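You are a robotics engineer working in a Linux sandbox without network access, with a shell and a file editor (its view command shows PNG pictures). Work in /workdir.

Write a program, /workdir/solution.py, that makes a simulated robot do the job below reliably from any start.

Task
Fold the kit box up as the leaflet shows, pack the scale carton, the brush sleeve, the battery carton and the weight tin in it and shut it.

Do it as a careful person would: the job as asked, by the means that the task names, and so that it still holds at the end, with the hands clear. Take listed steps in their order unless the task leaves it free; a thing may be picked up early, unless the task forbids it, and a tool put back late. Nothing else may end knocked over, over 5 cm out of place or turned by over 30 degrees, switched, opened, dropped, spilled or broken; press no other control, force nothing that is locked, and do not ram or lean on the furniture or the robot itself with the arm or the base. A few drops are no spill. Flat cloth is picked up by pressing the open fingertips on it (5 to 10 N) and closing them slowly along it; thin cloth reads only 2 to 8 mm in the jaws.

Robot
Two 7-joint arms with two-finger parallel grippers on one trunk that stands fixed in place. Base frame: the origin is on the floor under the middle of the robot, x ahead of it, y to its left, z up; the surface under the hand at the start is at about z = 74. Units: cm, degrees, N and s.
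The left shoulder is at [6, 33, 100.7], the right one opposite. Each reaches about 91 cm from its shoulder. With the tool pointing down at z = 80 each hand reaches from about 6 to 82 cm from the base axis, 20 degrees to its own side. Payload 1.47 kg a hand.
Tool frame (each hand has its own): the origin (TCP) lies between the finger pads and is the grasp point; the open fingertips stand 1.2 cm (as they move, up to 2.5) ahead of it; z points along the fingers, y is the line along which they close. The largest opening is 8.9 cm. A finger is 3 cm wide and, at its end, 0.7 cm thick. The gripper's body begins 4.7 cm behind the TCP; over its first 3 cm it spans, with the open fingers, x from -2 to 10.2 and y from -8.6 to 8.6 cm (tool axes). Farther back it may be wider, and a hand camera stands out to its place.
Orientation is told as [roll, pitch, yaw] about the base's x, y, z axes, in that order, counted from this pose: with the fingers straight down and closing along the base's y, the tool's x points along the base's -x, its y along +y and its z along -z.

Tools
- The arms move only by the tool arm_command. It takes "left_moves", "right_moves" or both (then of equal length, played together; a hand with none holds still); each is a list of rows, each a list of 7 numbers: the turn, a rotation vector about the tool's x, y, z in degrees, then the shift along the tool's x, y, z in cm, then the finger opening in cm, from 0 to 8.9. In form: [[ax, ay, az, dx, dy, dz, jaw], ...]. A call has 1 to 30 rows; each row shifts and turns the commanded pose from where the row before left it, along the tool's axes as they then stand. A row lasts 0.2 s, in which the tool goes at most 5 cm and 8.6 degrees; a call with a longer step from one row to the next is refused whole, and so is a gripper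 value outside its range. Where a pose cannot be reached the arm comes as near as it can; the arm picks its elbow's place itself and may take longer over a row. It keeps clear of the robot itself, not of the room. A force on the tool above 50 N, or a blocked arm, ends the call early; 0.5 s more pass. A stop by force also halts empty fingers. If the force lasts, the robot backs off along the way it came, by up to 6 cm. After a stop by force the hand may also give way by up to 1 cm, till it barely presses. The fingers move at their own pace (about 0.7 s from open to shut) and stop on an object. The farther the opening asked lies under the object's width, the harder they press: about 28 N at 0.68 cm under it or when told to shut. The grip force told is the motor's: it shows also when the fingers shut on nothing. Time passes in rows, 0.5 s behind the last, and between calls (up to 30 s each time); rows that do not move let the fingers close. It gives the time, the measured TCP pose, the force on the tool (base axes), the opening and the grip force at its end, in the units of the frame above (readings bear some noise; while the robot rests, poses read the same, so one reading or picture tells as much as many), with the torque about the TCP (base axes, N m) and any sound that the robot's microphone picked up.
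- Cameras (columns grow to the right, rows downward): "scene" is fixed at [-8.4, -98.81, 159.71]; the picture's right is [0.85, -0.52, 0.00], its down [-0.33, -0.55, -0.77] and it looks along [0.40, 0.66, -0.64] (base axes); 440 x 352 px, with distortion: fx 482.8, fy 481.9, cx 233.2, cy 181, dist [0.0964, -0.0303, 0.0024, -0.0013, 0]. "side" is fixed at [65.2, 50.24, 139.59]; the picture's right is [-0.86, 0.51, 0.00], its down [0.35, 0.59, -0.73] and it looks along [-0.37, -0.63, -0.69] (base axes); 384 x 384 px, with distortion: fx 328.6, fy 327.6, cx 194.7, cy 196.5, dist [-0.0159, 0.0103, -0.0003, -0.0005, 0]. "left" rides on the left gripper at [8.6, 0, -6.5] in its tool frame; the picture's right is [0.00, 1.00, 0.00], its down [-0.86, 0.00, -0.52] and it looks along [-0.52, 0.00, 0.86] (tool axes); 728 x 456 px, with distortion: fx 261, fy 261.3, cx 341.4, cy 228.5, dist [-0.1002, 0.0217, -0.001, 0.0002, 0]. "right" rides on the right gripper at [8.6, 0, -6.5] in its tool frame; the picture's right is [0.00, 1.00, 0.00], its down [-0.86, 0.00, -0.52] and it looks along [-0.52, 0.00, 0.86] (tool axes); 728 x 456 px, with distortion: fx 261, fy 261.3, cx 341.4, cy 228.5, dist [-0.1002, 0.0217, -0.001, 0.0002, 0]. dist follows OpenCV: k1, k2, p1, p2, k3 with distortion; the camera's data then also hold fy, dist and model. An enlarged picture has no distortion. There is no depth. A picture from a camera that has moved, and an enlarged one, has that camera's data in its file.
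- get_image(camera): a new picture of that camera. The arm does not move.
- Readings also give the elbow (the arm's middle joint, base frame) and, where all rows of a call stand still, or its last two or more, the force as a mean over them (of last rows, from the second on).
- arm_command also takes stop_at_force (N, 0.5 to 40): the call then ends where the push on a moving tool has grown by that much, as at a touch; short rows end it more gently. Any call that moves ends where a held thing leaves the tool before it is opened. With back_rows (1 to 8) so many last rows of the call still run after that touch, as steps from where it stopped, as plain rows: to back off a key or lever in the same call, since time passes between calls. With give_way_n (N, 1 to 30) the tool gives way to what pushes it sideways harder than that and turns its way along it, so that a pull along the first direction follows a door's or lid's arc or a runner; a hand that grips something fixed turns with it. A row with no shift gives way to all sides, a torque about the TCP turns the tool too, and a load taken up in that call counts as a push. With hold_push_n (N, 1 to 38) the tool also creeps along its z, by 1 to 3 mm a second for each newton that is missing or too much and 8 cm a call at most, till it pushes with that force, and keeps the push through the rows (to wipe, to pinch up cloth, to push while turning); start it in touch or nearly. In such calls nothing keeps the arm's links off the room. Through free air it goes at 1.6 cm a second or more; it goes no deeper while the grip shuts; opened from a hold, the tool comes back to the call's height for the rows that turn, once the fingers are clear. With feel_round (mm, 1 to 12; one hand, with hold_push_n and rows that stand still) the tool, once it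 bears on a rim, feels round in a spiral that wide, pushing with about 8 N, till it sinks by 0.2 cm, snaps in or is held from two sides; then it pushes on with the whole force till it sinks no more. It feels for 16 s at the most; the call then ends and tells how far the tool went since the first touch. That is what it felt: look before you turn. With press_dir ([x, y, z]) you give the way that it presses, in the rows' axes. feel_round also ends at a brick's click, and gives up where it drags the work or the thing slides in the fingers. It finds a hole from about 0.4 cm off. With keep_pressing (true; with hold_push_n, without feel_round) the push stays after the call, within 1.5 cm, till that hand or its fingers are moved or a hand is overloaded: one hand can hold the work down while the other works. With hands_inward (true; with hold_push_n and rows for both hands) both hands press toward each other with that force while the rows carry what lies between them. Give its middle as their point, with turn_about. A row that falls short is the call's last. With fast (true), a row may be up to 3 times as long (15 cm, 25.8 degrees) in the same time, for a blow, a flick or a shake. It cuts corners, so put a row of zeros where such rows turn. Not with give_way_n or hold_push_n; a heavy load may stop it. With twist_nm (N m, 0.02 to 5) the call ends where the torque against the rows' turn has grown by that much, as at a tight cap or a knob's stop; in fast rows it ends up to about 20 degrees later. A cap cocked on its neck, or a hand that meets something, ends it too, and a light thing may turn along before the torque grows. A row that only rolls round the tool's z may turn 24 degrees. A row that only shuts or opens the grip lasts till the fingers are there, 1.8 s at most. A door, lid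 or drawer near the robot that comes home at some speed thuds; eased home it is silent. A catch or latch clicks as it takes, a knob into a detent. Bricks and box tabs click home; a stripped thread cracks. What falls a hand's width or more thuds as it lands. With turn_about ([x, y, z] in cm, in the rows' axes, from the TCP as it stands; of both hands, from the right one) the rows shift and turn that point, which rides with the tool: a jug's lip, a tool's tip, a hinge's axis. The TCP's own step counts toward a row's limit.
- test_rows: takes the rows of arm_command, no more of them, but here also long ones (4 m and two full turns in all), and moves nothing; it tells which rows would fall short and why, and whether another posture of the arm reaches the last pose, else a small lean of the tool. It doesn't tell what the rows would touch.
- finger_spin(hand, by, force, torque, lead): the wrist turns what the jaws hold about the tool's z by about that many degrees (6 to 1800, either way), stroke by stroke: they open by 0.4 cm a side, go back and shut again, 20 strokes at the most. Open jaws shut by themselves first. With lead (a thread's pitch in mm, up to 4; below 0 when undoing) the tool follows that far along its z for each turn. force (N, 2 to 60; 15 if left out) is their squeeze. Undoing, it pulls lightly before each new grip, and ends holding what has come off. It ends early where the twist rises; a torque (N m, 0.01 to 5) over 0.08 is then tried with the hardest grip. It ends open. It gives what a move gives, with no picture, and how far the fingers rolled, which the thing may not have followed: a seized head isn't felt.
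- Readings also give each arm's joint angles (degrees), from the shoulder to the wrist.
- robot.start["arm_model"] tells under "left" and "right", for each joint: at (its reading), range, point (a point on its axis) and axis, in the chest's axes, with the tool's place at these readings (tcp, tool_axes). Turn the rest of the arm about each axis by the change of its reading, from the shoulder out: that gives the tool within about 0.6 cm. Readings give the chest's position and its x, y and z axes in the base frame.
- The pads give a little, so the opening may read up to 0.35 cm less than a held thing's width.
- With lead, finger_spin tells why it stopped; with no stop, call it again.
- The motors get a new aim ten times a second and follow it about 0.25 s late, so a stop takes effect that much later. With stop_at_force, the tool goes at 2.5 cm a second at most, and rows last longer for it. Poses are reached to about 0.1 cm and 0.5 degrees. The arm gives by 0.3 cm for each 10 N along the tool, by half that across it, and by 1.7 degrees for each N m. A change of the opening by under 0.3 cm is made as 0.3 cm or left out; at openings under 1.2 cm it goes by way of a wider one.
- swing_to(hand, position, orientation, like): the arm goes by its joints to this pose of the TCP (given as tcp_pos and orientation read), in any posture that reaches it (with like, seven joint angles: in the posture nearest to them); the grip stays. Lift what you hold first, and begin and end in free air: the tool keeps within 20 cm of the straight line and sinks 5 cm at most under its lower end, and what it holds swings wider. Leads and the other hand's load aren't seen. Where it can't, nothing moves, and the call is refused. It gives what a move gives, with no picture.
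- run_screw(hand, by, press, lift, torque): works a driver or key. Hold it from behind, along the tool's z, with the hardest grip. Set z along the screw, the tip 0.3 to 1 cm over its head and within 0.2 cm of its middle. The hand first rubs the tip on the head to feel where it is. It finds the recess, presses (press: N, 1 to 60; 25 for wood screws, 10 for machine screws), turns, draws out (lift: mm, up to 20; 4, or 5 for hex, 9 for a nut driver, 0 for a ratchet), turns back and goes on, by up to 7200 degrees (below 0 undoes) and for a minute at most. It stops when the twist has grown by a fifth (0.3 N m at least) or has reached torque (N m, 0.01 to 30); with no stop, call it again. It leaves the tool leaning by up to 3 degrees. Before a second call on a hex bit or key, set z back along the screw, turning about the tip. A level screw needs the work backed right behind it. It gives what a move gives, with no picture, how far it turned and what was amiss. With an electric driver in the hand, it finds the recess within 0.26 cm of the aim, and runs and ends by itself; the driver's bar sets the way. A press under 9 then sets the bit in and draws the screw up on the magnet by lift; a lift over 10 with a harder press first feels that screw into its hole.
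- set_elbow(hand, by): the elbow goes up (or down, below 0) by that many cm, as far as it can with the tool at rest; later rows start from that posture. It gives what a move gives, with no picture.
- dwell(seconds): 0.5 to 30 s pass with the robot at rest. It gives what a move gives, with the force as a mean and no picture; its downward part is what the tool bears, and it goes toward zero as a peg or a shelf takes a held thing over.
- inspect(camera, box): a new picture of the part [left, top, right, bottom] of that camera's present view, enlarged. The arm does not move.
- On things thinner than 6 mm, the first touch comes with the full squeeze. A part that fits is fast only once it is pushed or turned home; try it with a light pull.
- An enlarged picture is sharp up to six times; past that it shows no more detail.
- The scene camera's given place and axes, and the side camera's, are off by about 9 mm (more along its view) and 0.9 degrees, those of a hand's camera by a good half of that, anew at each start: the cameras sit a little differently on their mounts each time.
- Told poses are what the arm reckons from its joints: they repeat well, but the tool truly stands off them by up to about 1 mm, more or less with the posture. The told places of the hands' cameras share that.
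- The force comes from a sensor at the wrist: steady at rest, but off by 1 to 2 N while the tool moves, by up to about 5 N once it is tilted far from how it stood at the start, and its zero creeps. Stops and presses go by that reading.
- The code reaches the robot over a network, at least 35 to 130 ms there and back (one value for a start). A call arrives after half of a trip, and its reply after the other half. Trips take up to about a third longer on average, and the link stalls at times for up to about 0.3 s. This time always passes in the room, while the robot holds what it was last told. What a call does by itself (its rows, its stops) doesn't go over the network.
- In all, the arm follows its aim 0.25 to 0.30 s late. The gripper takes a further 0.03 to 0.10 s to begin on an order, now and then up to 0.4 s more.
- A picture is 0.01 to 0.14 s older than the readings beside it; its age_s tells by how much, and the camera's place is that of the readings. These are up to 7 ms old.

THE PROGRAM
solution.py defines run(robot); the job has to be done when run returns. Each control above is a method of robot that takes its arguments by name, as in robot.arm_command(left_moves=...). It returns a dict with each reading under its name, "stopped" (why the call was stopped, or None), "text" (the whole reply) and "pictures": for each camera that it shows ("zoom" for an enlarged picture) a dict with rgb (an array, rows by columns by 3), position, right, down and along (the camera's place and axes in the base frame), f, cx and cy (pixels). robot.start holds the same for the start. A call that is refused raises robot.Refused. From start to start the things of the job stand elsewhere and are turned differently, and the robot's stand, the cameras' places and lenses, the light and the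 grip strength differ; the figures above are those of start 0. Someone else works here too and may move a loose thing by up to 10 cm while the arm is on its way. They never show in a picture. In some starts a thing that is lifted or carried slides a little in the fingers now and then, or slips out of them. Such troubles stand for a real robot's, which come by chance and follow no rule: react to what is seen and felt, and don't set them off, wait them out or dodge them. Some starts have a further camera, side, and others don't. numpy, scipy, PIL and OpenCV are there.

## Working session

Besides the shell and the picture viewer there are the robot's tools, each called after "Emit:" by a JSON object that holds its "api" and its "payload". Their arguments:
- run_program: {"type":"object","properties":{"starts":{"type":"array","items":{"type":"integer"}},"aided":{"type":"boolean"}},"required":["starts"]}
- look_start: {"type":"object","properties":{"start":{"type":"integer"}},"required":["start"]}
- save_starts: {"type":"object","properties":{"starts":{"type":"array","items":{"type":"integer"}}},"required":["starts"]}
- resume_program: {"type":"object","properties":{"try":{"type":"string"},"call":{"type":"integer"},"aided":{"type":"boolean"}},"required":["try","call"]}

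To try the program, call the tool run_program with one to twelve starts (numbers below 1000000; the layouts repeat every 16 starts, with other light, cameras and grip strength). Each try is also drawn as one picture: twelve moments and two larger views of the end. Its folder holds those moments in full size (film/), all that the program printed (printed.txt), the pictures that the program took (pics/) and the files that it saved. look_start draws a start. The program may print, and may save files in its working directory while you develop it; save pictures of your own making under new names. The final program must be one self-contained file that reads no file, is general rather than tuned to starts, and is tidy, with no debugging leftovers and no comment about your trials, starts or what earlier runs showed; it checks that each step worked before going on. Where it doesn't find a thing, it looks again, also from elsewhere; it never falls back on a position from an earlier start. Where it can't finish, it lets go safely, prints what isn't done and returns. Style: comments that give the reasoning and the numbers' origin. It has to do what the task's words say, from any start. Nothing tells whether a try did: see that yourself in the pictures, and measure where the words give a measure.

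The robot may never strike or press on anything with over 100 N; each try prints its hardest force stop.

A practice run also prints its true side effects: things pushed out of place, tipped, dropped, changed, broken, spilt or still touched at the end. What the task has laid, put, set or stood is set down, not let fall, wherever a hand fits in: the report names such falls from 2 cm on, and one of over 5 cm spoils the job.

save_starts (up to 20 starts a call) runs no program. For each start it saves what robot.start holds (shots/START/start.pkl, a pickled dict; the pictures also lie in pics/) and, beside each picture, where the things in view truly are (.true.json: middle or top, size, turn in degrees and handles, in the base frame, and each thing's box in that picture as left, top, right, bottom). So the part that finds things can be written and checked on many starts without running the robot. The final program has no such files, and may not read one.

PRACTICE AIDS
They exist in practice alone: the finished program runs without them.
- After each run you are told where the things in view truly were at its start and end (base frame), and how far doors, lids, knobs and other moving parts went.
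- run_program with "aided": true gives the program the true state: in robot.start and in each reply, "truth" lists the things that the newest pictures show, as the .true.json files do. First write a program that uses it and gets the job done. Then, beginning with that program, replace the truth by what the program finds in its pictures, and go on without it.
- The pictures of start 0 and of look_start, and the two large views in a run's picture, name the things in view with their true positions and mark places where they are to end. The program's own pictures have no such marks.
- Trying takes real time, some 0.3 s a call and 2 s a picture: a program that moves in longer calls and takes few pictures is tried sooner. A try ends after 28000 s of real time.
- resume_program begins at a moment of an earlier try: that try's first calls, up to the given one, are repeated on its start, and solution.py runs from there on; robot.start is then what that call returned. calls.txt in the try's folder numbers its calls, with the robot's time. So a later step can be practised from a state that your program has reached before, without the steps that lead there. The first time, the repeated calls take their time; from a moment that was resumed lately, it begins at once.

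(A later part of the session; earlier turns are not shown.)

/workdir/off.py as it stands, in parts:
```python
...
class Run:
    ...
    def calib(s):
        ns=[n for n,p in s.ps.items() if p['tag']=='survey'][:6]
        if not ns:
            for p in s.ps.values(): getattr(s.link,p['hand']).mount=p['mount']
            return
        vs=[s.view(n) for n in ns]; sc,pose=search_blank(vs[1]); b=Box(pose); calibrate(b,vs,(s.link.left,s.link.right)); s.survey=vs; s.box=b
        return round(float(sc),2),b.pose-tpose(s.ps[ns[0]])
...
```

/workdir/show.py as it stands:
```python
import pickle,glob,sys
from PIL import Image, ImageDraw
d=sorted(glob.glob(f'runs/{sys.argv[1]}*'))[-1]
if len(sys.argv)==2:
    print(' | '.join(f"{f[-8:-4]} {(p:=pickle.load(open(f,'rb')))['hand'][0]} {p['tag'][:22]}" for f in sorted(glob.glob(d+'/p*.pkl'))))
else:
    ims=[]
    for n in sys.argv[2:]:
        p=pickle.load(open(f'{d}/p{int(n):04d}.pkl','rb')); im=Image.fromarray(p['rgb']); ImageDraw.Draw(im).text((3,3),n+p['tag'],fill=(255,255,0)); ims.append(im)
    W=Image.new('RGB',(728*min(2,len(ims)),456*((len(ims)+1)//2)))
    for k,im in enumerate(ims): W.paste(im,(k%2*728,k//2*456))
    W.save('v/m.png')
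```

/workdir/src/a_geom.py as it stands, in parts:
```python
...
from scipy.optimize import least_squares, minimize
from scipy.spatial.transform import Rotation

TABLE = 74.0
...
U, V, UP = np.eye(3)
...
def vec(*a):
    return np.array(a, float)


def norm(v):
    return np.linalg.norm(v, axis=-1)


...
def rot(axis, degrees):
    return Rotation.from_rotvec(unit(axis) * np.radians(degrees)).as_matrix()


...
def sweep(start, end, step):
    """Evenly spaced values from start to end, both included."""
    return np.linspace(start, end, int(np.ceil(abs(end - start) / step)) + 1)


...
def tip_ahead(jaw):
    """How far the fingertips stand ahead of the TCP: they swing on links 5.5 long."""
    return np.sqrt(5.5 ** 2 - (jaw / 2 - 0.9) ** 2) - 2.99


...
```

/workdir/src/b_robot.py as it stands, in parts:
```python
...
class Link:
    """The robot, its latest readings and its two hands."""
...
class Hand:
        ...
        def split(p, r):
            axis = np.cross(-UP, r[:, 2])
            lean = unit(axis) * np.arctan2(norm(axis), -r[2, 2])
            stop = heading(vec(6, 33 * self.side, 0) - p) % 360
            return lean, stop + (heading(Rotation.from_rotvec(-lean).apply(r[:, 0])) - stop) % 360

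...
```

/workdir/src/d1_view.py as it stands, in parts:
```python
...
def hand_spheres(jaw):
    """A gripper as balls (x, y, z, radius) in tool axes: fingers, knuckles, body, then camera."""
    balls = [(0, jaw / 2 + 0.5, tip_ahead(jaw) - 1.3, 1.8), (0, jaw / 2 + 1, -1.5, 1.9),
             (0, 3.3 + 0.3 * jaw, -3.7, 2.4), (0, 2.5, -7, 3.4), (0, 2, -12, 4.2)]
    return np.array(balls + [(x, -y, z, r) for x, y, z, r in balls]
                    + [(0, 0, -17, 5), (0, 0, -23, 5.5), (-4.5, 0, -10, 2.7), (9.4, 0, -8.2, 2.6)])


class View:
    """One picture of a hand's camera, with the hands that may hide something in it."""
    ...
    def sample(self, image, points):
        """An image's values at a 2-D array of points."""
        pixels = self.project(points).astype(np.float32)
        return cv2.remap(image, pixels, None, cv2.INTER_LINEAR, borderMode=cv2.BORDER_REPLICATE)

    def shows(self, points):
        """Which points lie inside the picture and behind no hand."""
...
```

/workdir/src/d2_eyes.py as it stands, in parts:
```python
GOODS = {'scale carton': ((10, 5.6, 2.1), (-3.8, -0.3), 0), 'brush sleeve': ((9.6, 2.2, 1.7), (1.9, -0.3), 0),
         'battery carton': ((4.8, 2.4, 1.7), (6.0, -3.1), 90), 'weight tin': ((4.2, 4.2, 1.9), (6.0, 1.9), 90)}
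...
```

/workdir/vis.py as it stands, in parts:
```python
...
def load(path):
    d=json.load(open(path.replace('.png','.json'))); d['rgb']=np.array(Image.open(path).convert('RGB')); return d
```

View /workdir/v/m.png

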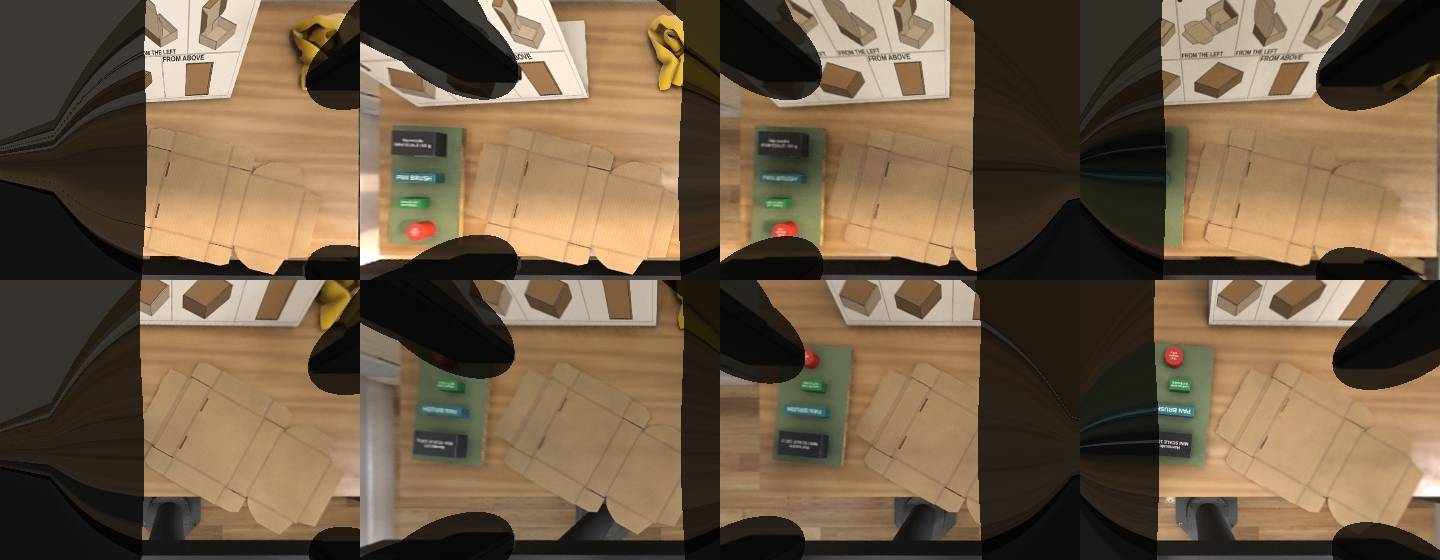

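```bash
cd /workdir && ls shots/0 shots/0/pics; python3 - <<'E'
from PIL import Image
W=Image.new('RGB',(4*364,4*228))
for k in range(16):
    W.paste(Image.open(f'shots/{k}/pics/000_right.png').resize((364,228)),(k%4*364,k//4*228))
W.save('v/m.png')
E
```

```text
shots/0:
pics
start.pkl

shots/0/pics:
000_left.json
000_left.png
000_left.true.json
000_right.json
000_right.png
000_right.true.json
000_scene.json
000_scene.png
000_scene.true.json
000_side.json
000_side.png
000_side.true.json
```

View /workdir/v/m.png

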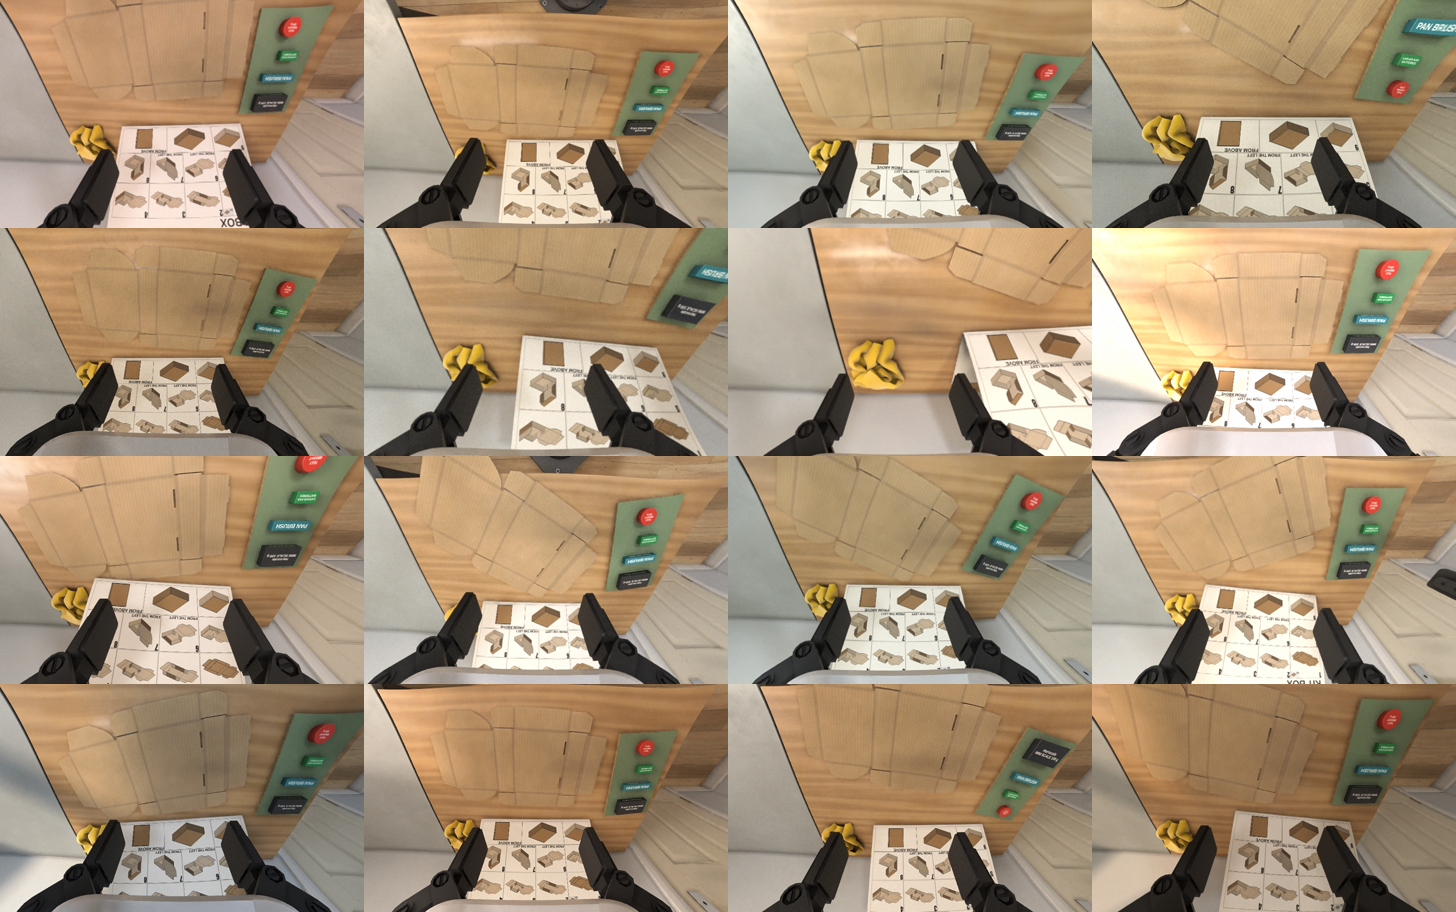

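```bash
cd /workdir && cat > t7.py <<'E'
from off import *
import json
def shot(k,hand):
    st=pickle.load(open(f'shots/{k}/start.pkl','rb')); link=Link(types.SimpleNamespace(start=st))
    t=json.load(open(f'shots/{k}/pics/000_{hand}.true.json')); t=t if isinstance(t,list) else t.get('things',t)
    return View(st['pictures'][hand],getattr(link,hand)),{x['name']:x for x in t}
if __name__=='__main__':
  for k in range(16):
    w,T=shot(k,'left'); out=f'{k:2}'
    for n in [*GOODS,'goods board','kit box']:
        if n not in T: out+=' | ---------------'; continue
        t=T[n]; s=vec(*t['size']); g=np.stack(np.meshgrid(np.linspace(-.4,.4,30),np.linspace(-.4,.4,30),[0.5]),-1)[:,:,0]*s
        P=vec(*t['centre'])+g@rot(UP,t['yaw']).T; ok=w.shows(P)
        if ok.sum()<200: out+=' | ---------------'; continue
        c=w.sample(w.log,P)[ok]
        if n in GOODS: c=c[np.argsort(c.sum(1))[:len(c)//2]]
        m=np.median(c,0); out+=f' | {m[0]-m[1]:5.2f} {m[2]-m[1]:5.2f} {m.max():3.1f}'
    print(out)
  print(T['brush sleeve'],T['goods board'],T.get('leaflet'))
E
python3 t7.py; python3 show.py 059_start22 442 465 488 491 511 529
```

```text
 0 |  0.01  0.05 4.4 | -0.38  0.06 5.1 | -0.52 -0.38 5.1 |  0.36 -0.05 5.6 | -0.12 -0.21 5.0 |  0.19 -0.23 5.4
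 1 |  0.06 -0.04 4.0 | -0.17 -0.21 4.5 | -0.31 -0.41 4.5 |  0.68 -0.15 5.1 | -0.07 -0.30 4.6 |  0.24 -0.35 5.1
 2 |  0.01 -0.01 4.3 | -0.41  0.01 5.1 | -0.46 -0.39 5.2 |  0.24 -0.21 4.6 | -0.12 -0.27 5.0 | ---------------
 3 |  0.04 -0.03 4.5 | -0.44  0.01 5.0 | -0.61 -0.48 5.0 |  0.86 -0.16 5.2 | -0.09 -0.26 4.9 |  0.20 -0.30 5.3
 4 |  0.02  0.00 4.2 | -0.39  0.03 5.0 | -0.49 -0.39 5.0 |  0.85 -0.11 5.3 | --------------- |  0.18 -0.29 5.2
 5 |  0.02  0.01 4.4 | -0.45  0.03 5.1 | -0.62 -0.47 5.1 |  0.94 -0.15 5.6 | -0.10 -0.26 5.0 |  0.19 -0.28 5.4
 6 |  0.04  0.02 4.4 | -0.37  0.02 5.0 | -0.33 -0.35 5.1 |  0.23 -0.07 5.5 | -0.07 -0.26 4.9 |  0.22 -0.30 5.3
 7 | -0.01  0.06 4.3 | -0.45  0.06 5.0 | -0.54 -0.39 5.0 |  0.38 -0.09 5.3 | --------------- |  0.18 -0.24 5.3
 8 | -0.00  0.02 4.3 | -0.46 -0.00 4.8 | -0.53 -0.40 4.9 |  0.76 -0.13 5.4 | -0.15 -0.22 4.9 |  0.17 -0.26 5.4
 9 |  0.01  0.00 4.3 | -0.49  0.03 5.1 | -0.54 -0.40 5.2 |  0.73 -0.13 5.5 | -0.12 -0.25 5.0 |  0.18 -0.28 5.5
10 |  0.02 -0.01 4.3 | -0.48  0.01 4.9 | -0.64 -0.51 5.0 |  0.86 -0.18 5.4 | -0.10 -0.28 4.9 |  0.19 -0.30 5.3
11 |  0.02  0.03 4.3 | -0.49  0.04 5.0 | -0.73 -0.51 5.0 |  0.85 -0.13 5.4 | -0.12 -0.24 4.9 |  0.19 -0.27 5.3
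12 | -0.01  0.06 4.2 | -0.44  0.08 5.0 | -0.60 -0.40 4.9 |  0.91 -0.10 5.3 | --------------- |  0.16 -0.23 5.3
13 |  0.04 -0.01 4.3 | -0.43  0.01 4.9 | -0.51 -0.48 5.0 |  0.45 -0.09 5.5 | -0.09 -0.28 4.9 |  0.21 -0.31 5.4
14 |  0.03 -0.00 4.3 | -0.42  0.02 5.0 | -0.50 -0.43 5.1 |  0.88 -0.17 5.4 | -0.11 -0.26 4.9 |  0.19 -0.29 5.3
15 |  0.04 -0.03 4.2 | -0.16 -0.24 4.6 | -0.30 -0.36 4.6 |  0.65 -0.20 5.2 | -0.11 -0.29 4.8 |  0.21 -0.33 5.3
{'name': 'brush sleeve', 'centre': [47.5, 19.8, 75.7], 'size': [9.6, 2.2, 1.7], 'yaw': -89.0, 'tilt': 0, 'foot_top_z': [74.9, 76.6], 'box': [292, 175, 357, 193]} {'name': 'goods board', 'centre': [45.5, 19.8, 74.4], 'size': [17.0, 29.0, 0.9], 'yaw': -89.0, 'tilt': 0, 'foot_top_z': [74.0, 74.9], 'box': [251, 60, 388, 248]} None
```

View /workdir/v/m.png

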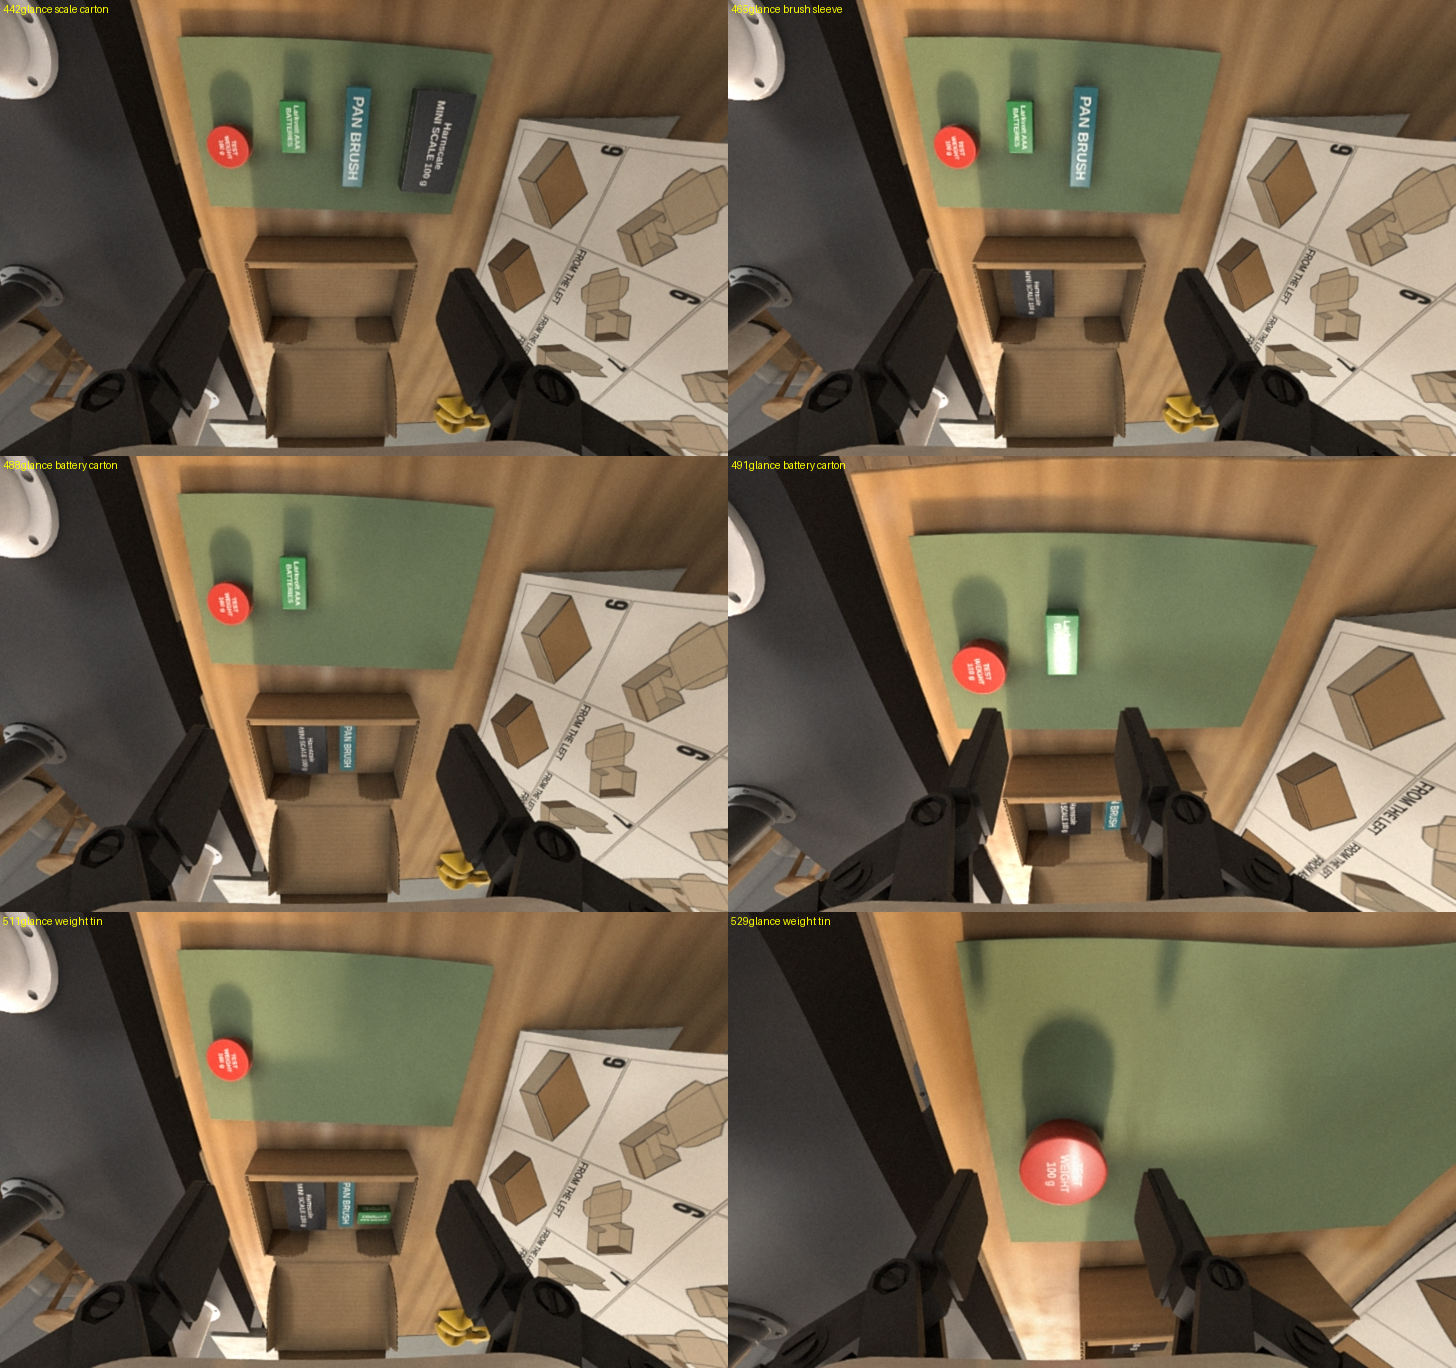

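```bash
cd /workdir
cat > src/d2_things.py <<'E'
# ------------------------------------------------------------------------ seeing the other things

# Each thing's size, and its colour as log(red / green), log(blue / green), read from pictures.
THINGS = {
    'scale carton': ((10.0, 5.6, 2.1), (0.02, 0.01)),
    'brush sleeve': ((9.6, 2.2, 1.7), (-0.45, 0.03)),
    'battery carton': ((4.8, 2.4, 1.7), (-0.58, -0.44)),
    'weight tin': ((4.2, 4.2, 1.9), (0.85, -0.14)),
    'board': ((29.0, 17.0, 0.9), (-0.11, -0.26)),
}
BROWN = (0.27, -0.36)       # card and table


def grid(middle, reach, step):
    """A level square of points."""
    x, y = np.meshgrid(*[np.arange(-reach, reach, step)] * 2, indexing='ij')
    return middle + np.stack([x, y, 0 * x], -1)


def outline(name, place, yaw):
    """Points round a thing's foot, about a centimetre apart."""
    length, width, _ = THINGS[name][0]
    if name == 'weight tin':
        return place + np.array([rot(UP, a) @ U for a in range(0, 360, 20)]) * width / 2
    corners = np.array([(1, 1, 0), (1, -1, 0), (-1, -1, 0), (-1, 1, 0)]) * (length, width, 0) / 2
    points = [a + (b - a) * t for a, b in zip(corners, np.roll(corners, 1, 0))
              for t in sweep(0, 1, 1 / norm(b - a))]
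    return place + np.array(points) @ rot(UP, yaw).T


def likeness(view, name, points):
    """How much the picture looks like a thing at these points: 1 for its colour, -1 for any other.
    White print and glare may be anything, and so may what is hidden."""
    log = cv2.GaussianBlur(view.sample(view.log, points), (0, 0), 0.7)
    colour = log[..., ::2] - log[..., 1:2]
    names, misfits = [*THINGS, 'brown'], []
    for typical in [vec(*thing[1]) for thing in THINGS.values()] + [vec(*BROWN)]:
        # Gloss pales a colour and shadow deepens it.
        depth = np.clip(colour @ typical / (typical @ typical), 0.6, 1.5)
        misfits.append(norm(colour - depth[..., None] * typical))
    share = dict(zip(names, softmax(-np.array(misfits) / 0.04, axis=0)))
    pale = share['scale carton'] * expit((log.mean(-1) - 4.9) / 0.1)
    share['scale carton'] -= pale
    return (share[name] + 0.2 * pale - (1 - share[name] - pale)) * view.shows(points)


def find_thing(view, name, middle, reach, level):
    """Look for a thing around a point: (score, place of its foot, yaw). The score is the part of its
    outline that has its colour, less that of the surroundings. level tells the ground's height."""
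    length, width, height = THINGS[name][0]
    step = width / 10
    points = grid(vec(*middle[:2], level(middle) + height * 0.7), reach + length / 2 + width, step)
    like = likeness(view, name, points).astype(np.float32)
    patch, best = grid(np.zeros(3), length / 2 + width, step), (-np.inf,)
    for yaw in range(0, 180, 6):
        beyond = (np.abs(patch @ rot(UP, yaw))[..., :2] - (length / 2, width / 2)).max(-1)
        inside, ring = [(mask / mask.sum()).astype(np.float32)
                        for mask in (beyond < 0, (beyond > width * 0.2) & (beyond < width * 0.5))]
        score = cv2.filter2D(like, -1, inside) - cv2.filter2D(np.maximum(like, 0), -1, ring)
        score[norm(points[..., :2] - middle[:2]) > reach] = -np.inf
        best = max(best, (score.max(), *points.reshape(-1, 3)[score.argmax(), :2], yaw))

    # The side faces show too, so fit the whole body's outline as the camera sees it.
    foot = level(vec(*best[1:3], 0))
    points = grid(vec(*best[1:3], foot + height), length / 2 + 2.5, width / 25)
    like = likeness(view, name, points)

    def beyond_outline(x):
        top = outline(name, vec(*x[:2], foot + height), x[2])
        bottom = view.eye + (top - UP * height - view.eye) * (1 - height / (view.eye[2] - foot))
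        hull = cv2.approxPolyDP(cv2.convexHull(np.vstack([top, bottom])[:, :2].astype(np.float32)), 0.02, True)
        planes = ConvexHull(hull[:, 0]).equations
        return (points[..., :2] @ planes[:, :2].T + planes[:, 2]).max(-1)

    start = vec(*best[1:])
    x = minimize(lambda x: -(like * expit(-beyond_outline(x) / (width / 50))).sum(), start, method='Nelder-Mead',
                 options=dict(initial_simplex=start + np.vstack([np.zeros(3), np.diag([0.4, 0.4, 4])]),
                              xatol=0.03, fatol=1)).x
    beyond = beyond_outline(x)
    score = like[beyond < 0].mean() - np.maximum(like, 0)[(beyond > 0.3) & (beyond < 1)].mean()
    return score, vec(*x[:2], foot), x[2]


def find_leaflet(views):
    """The foot of the leaflet's stand, where brown table ends and white paper begins, as
    (contrast, x at y = 0, slope)."""
    x, y = np.meshgrid(np.arange(48, 90, 0.25), np.arange(-35, 15), indexing='ij')
    best = (0, np.inf, 0)
    for slope in sweep(-0.3, 0.3, 0.02):
        points = np.stack([x + slope * y, y, np.full_like(x, TABLE)], -1)
        total = 0
        for view in views:
            log = view.sample(view.log, points)
            step = gaussian_filter1d(log[..., 2] - log[..., 0], 2.5, axis=0, order=1) * 6
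            total = total + np.clip(step, -0.3, 0.3) * view.shows(points)
        profile = total.mean(1) / len(views)
        best = max(best, (profile.max(), x[profile.argmax(), 0], slope))
    return best


E
git -C /workdir status >/dev/null 2>&1 || true
mv src/d2_eyes.py src/d3_eyes.py
sed -i 's/^from scipy.spatial.transform import Rotation/from scipy.spatial import ConvexHull\nfrom scipy.spatial.transform import Rotation\nfrom scipy.special import expit, softmax/' src/a_geom.py
cat > t8.py <<'E'
from t7 import *
r=Run('059_start22'); r.calib()
for n,p in r.ps.items():
    if not p['tag'].startswith('glance'): continue
    w=r.view(n); out=f'{n}'
    for name in GOODS:
        t=p['truth'][name]; c=vec(*t['centre']); 
        if c[2]>77: out+=' | held'; continue
        lv=lambda q:74.9 if q[1]>13 else 74.3
        t0=time.time(); s,pl,yaw=find_thing(w,name,vec(40,22,0) if c[1]>13 else vec(38,2,0),20 if c[1]>13 else 9,lv)
        out+=f' | {"B" if c[1]>13 else "T"} {s:5.2f} {pl[0]-c[0]:5.2f} {pl[1]-c[1]:5.2f} {(yaw-t["yaw"]+90)%180-90:3.0f}'
    print(out,f'{time.time()-t0:.1f}s')
E
python3 t8.py
```

```text
442 | B  0.59  0.39 -0.11  -0 | B  0.54  0.25  0.00  -0 | B  0.49  0.12 -0.02  -1 | B  0.84  0.04 -0.14  20 0.1s
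445 | B  0.30  0.21 -0.15  -0 | B  0.47  0.11 -0.08  -1 | B  0.61  0.03 -0.11  -1 | B  0.78  0.00 -0.16  28 0.1s
447 | B  0.49  0.20 -0.23  -0 | B  0.33  0.12 -0.22  -0 | B  0.63 -0.04 -0.12   1 | B  0.08 -0.69 -0.46  47 0.1s
452 | held | B  0.40  0.15 -0.18  -0 | B  0.61  0.05 -0.13  -1 | B  0.74 -0.01 -0.18  28 0.1s
455 | held | B   nan -53.47 24.43 -83 | B  0.00 10.94 -3.60 -52 | B  0.00 22.76 12.86  26 0.1s
465 | T  0.30  0.10  0.40  -3 | B  0.54  0.26  0.04  -0 | B  0.49  0.13  0.00  -1 | B  0.83  0.06 -0.12  22 0.1s
468 | T  0.01 -3.27 -2.54 -79 | B  0.21  0.25 -0.07  -0 | B  0.55  0.05 -0.13  -1 | B  0.77  0.02 -0.21  23 0.1s
470 | T   nan -99.41 76.57 -69 | B  0.29  0.27 -0.15   0 | B  0.52  0.09 -0.21  -0 | B  0.75  0.02 -0.24  39 0.1s
475 | T  0.00 -0.30  1.17  -3 | held | B  0.64  0.07 -0.10  -1 | B  0.76  0.04 -0.19  20 0.1s
478 | T  0.44  0.13 -0.59  -0 | held | B  0.00 -6.10 -5.76  20 | B  0.00 25.70 -1.42  20 0.1s
488 | T  0.32  0.18  0.32  -3 | T  0.22  0.03 -0.03   1 | B  0.51  0.13 -0.02  -1 | B  0.83  0.05 -0.14  20 0.1s
491 | T -0.13  5.07 -2.36  80 | T  0.00  4.45  0.25  38 | B   nan -33.50 -59.70 -52 | B  0.79  0.10 -0.23  21 0.1s
493 | T   nan 89.02 -107.35 -48 | T   nan 37.31 -38.35 -85 | B   nan 28.47 -46.90 -67 | B  0.38  0.09 -0.45  40 0.1s
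498 | T -0.01  4.94 -2.63  71 | T   nan 11.02 22.01  63 | held | B  0.81  0.12 -0.23  28 0.1s
501 | T -0.01 -0.62  2.58  67 | T  0.00 -4.22  2.01 -83 | held | B  0.54 -0.14 -0.12  76 0.1s
511 | T  0.30  0.23  0.28  -3 | T  0.25  0.12  0.05   1 | T  0.01  0.17 -0.29   7 | B  0.82  0.10 -0.16  29 0.1s
514 | T  0.13  3.43 -2.83  71 | T   nan -0.51 -43.90   4 | T   nan -47.22 -8.30   1 | B  0.27  0.21 -0.18  20 0.1s
516 | T  0.00 10.98 -3.16 -30 | T   nan -24.47 -5.73   5 | T   nan  5.46 -47.60 -53 | B  0.64  0.22 -0.30  54 0.1s
524 | T  0.30  0.19  0.37  -2 | T  0.25  0.07 -0.04   1 | T  0.16  0.11 -0.27   7 | B  0.80  0.02 -0.13   1 0.1s
527 | T  0.12  3.41 -2.78  72 | T   nan -36.37 -10.32 -66 | T   nan -6.86 -55.95 -18 | B  0.31  0.15 -0.17  77 0.1s
529 | T   nan 106.99 -101.22  17 | T   nan -41.45 -23.22  67 | T   nan -9.34 -49.98   6 | B  0.63  0.17 -0.29  46 0.1s
534 | T   nan 107.22 16.92 -44 | T   nan 20.91 -53.64 -31 | T   nan 10.03 -45.41  61 | held 0.1s
537 | T   nan -138.35 -33.61  85 | T  0.06 -4.67 -3.59  88 | T  0.22 -0.63 -0.18   4 | held 0.1ssrc:603: RuntimeWarning: Mean of empty slice.
numpy/_core/_methods.py:144: RuntimeWarning: invalid value encountered in scalar divide
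  ret = ret.dtype.type(ret / rcount)
```

```bash
cd /workdir && python3 - <<'E'
import re
s=open('src/d1_view.py').read()
s=s.replace('''    balls = [(0, jaw / 2 + 0.5, tip_ahead(jaw) - 1.3, 1.8), (0, jaw / 2 + 1, -1.5, 1.9),
             (0, 3.3 + 0.3 * jaw, -3.7, 2.4), (0, 2.5, -7, 3.4), (0, 2, -12, 4.2)]
''','''    balls = [(x, jaw / 2 + 0.6, tip_ahead(jaw) - z, 0.95) for x in (-1, 0, 1) for z in (0.6, 1.6, 2.6, 3.6)]
    balls += [(0, jaw / 2 + 1.7, -1.8, 1.7), (0, 3.3 + 0.3 * jaw, -3.7, 2.4), (0, 2.5, -7, 3.4), (0, 2, -12, 4.2)]
''')
open('src/d1_view.py','w').write(s)
E
cat > t9.py <<'E'
from t7 import *
r=Run(sys.argv[1]); r.calib(); tiles=[]
for a in sys.argv[2:]:
    n,k=a.split(':'); name=list(GOODS)[int(k)]; p=r.ps[int(n)]; w=r.view(int(n)); t=p['truth'][name]; c=vec(*t['centre']); h=THINGS[name][0][2]
    P=grid(c+UP*h/2,7.5,0.0625); im=w.sample(w.rgb,P); L=likeness(w,name,P); L=np.repeat((L*127+128).astype(np.uint8)[...,None],3,2)
    o=((outline(name,c,t['yaw'])-c)[:,1::-1]+7.5)*16
    for q in o: cv2.circle(L,(int(q[0]),int(q[1])),1,(255,0,0),-1); cv2.circle(im,(int(q[0]),int(q[1])),1,(255,255,0),-1)
    tiles.append(np.vstack([im,L]))
Image.fromarray(np.hstack(tiles)).save('v/m.png')
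E
python3 t9.py 059_start22 442:0 447:0 468:1 491:2 493:2 529:3
```

```text
(no output)
```

View /workdir/v/m.png

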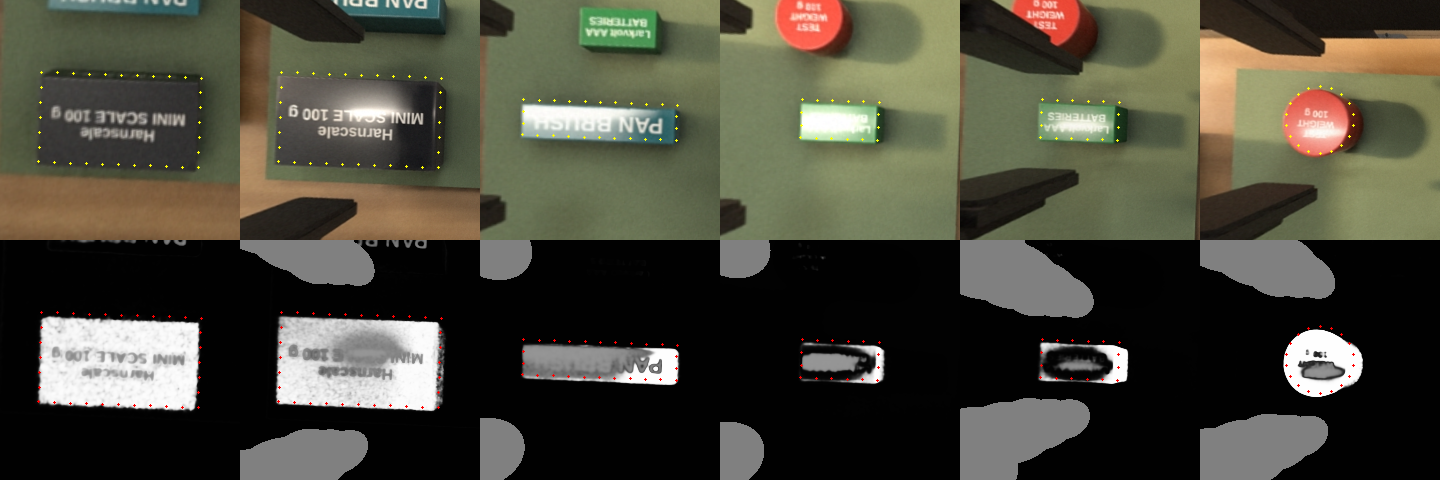

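```bash
cd /workdir && cat > t10.py <<'E'
from t7 import *
im=np.full((400,1200,3),255,np.uint8)
def put(c,col,k):
    a=c[:,::2]-c[:,1:2]
    for (x,y),l in zip(a,c.mean(1)): cv2.circle(im,(int(k*600+450+x*500),int(100-y*500)),0,col,-1)
r=Run('059_start22'); r.calib(); rng=np.random.default_rng(0)
def add(w,T,k):
    t=T['goods board']; g=np.stack(np.meshgrid(np.linspace(-.45,.45,60),np.linspace(-.47,.47,90),[0.5]),-1)[:,:,0]*vec(*t['size']); P=vec(*t['centre'])+g@rot(UP,t['yaw']).T; ok=w.shows(P)
    for n in GOODS:
        if n in T: 
            t=T[n]; q=w.eye+(P-w.eye)*(1-1/(w.eye[2]-74.9)); ok&=(np.abs((q-vec(*t['centre']))@rot(UP,t['yaw']))[...,:2]-vec(*t['size'][:2])/2).max(-1)>1.2
    lg=cv2.GaussianBlur(w.log,(0,0),1); put(w.sample(lg,P)[ok][::3],(120,120,120),k)
    for n,col in zip(GOODS,[(0,0,0),(0,100,255),(0,200,0)]):
        if n not in T or T[n]['centre'][2]>77 or T[n]['centre'][2]<75.5: continue
        t=T[n]; g=np.stack(np.meshgrid(np.linspace(-.35,.35,16),np.linspace(-.28,.28,10),[0.5]),-1)[:,:,0]*vec(*t['size']); P=vec(*t['centre'])+g@rot(UP,t['yaw']).T; put(w.sample(lg,P)[w.shows(P)],col,k)
for n,p in r.ps.items():
    if p['tag'].startswith('glance'): add(r.view(n),p['truth'],0)
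for k in range(16):
    w,T=shot(k,'left')
    if 'goods board' in T and all(n in T for n in GOODS): add(w,T,1)
for k in(0,1):
    for x in np.arange(-.8,.3,.2): cv2.line(im,(int(k*600+450+x*500),0),(int(k*600+450+x*500),400),(255,180,180)); cv2.line(im,(0,int(100-x*500)),(1200,int(100-x*500)),(255,180,180))
Image.fromarray(im).save('v/m.png')
E
python3 t10.py
```

```text
(no output)
```

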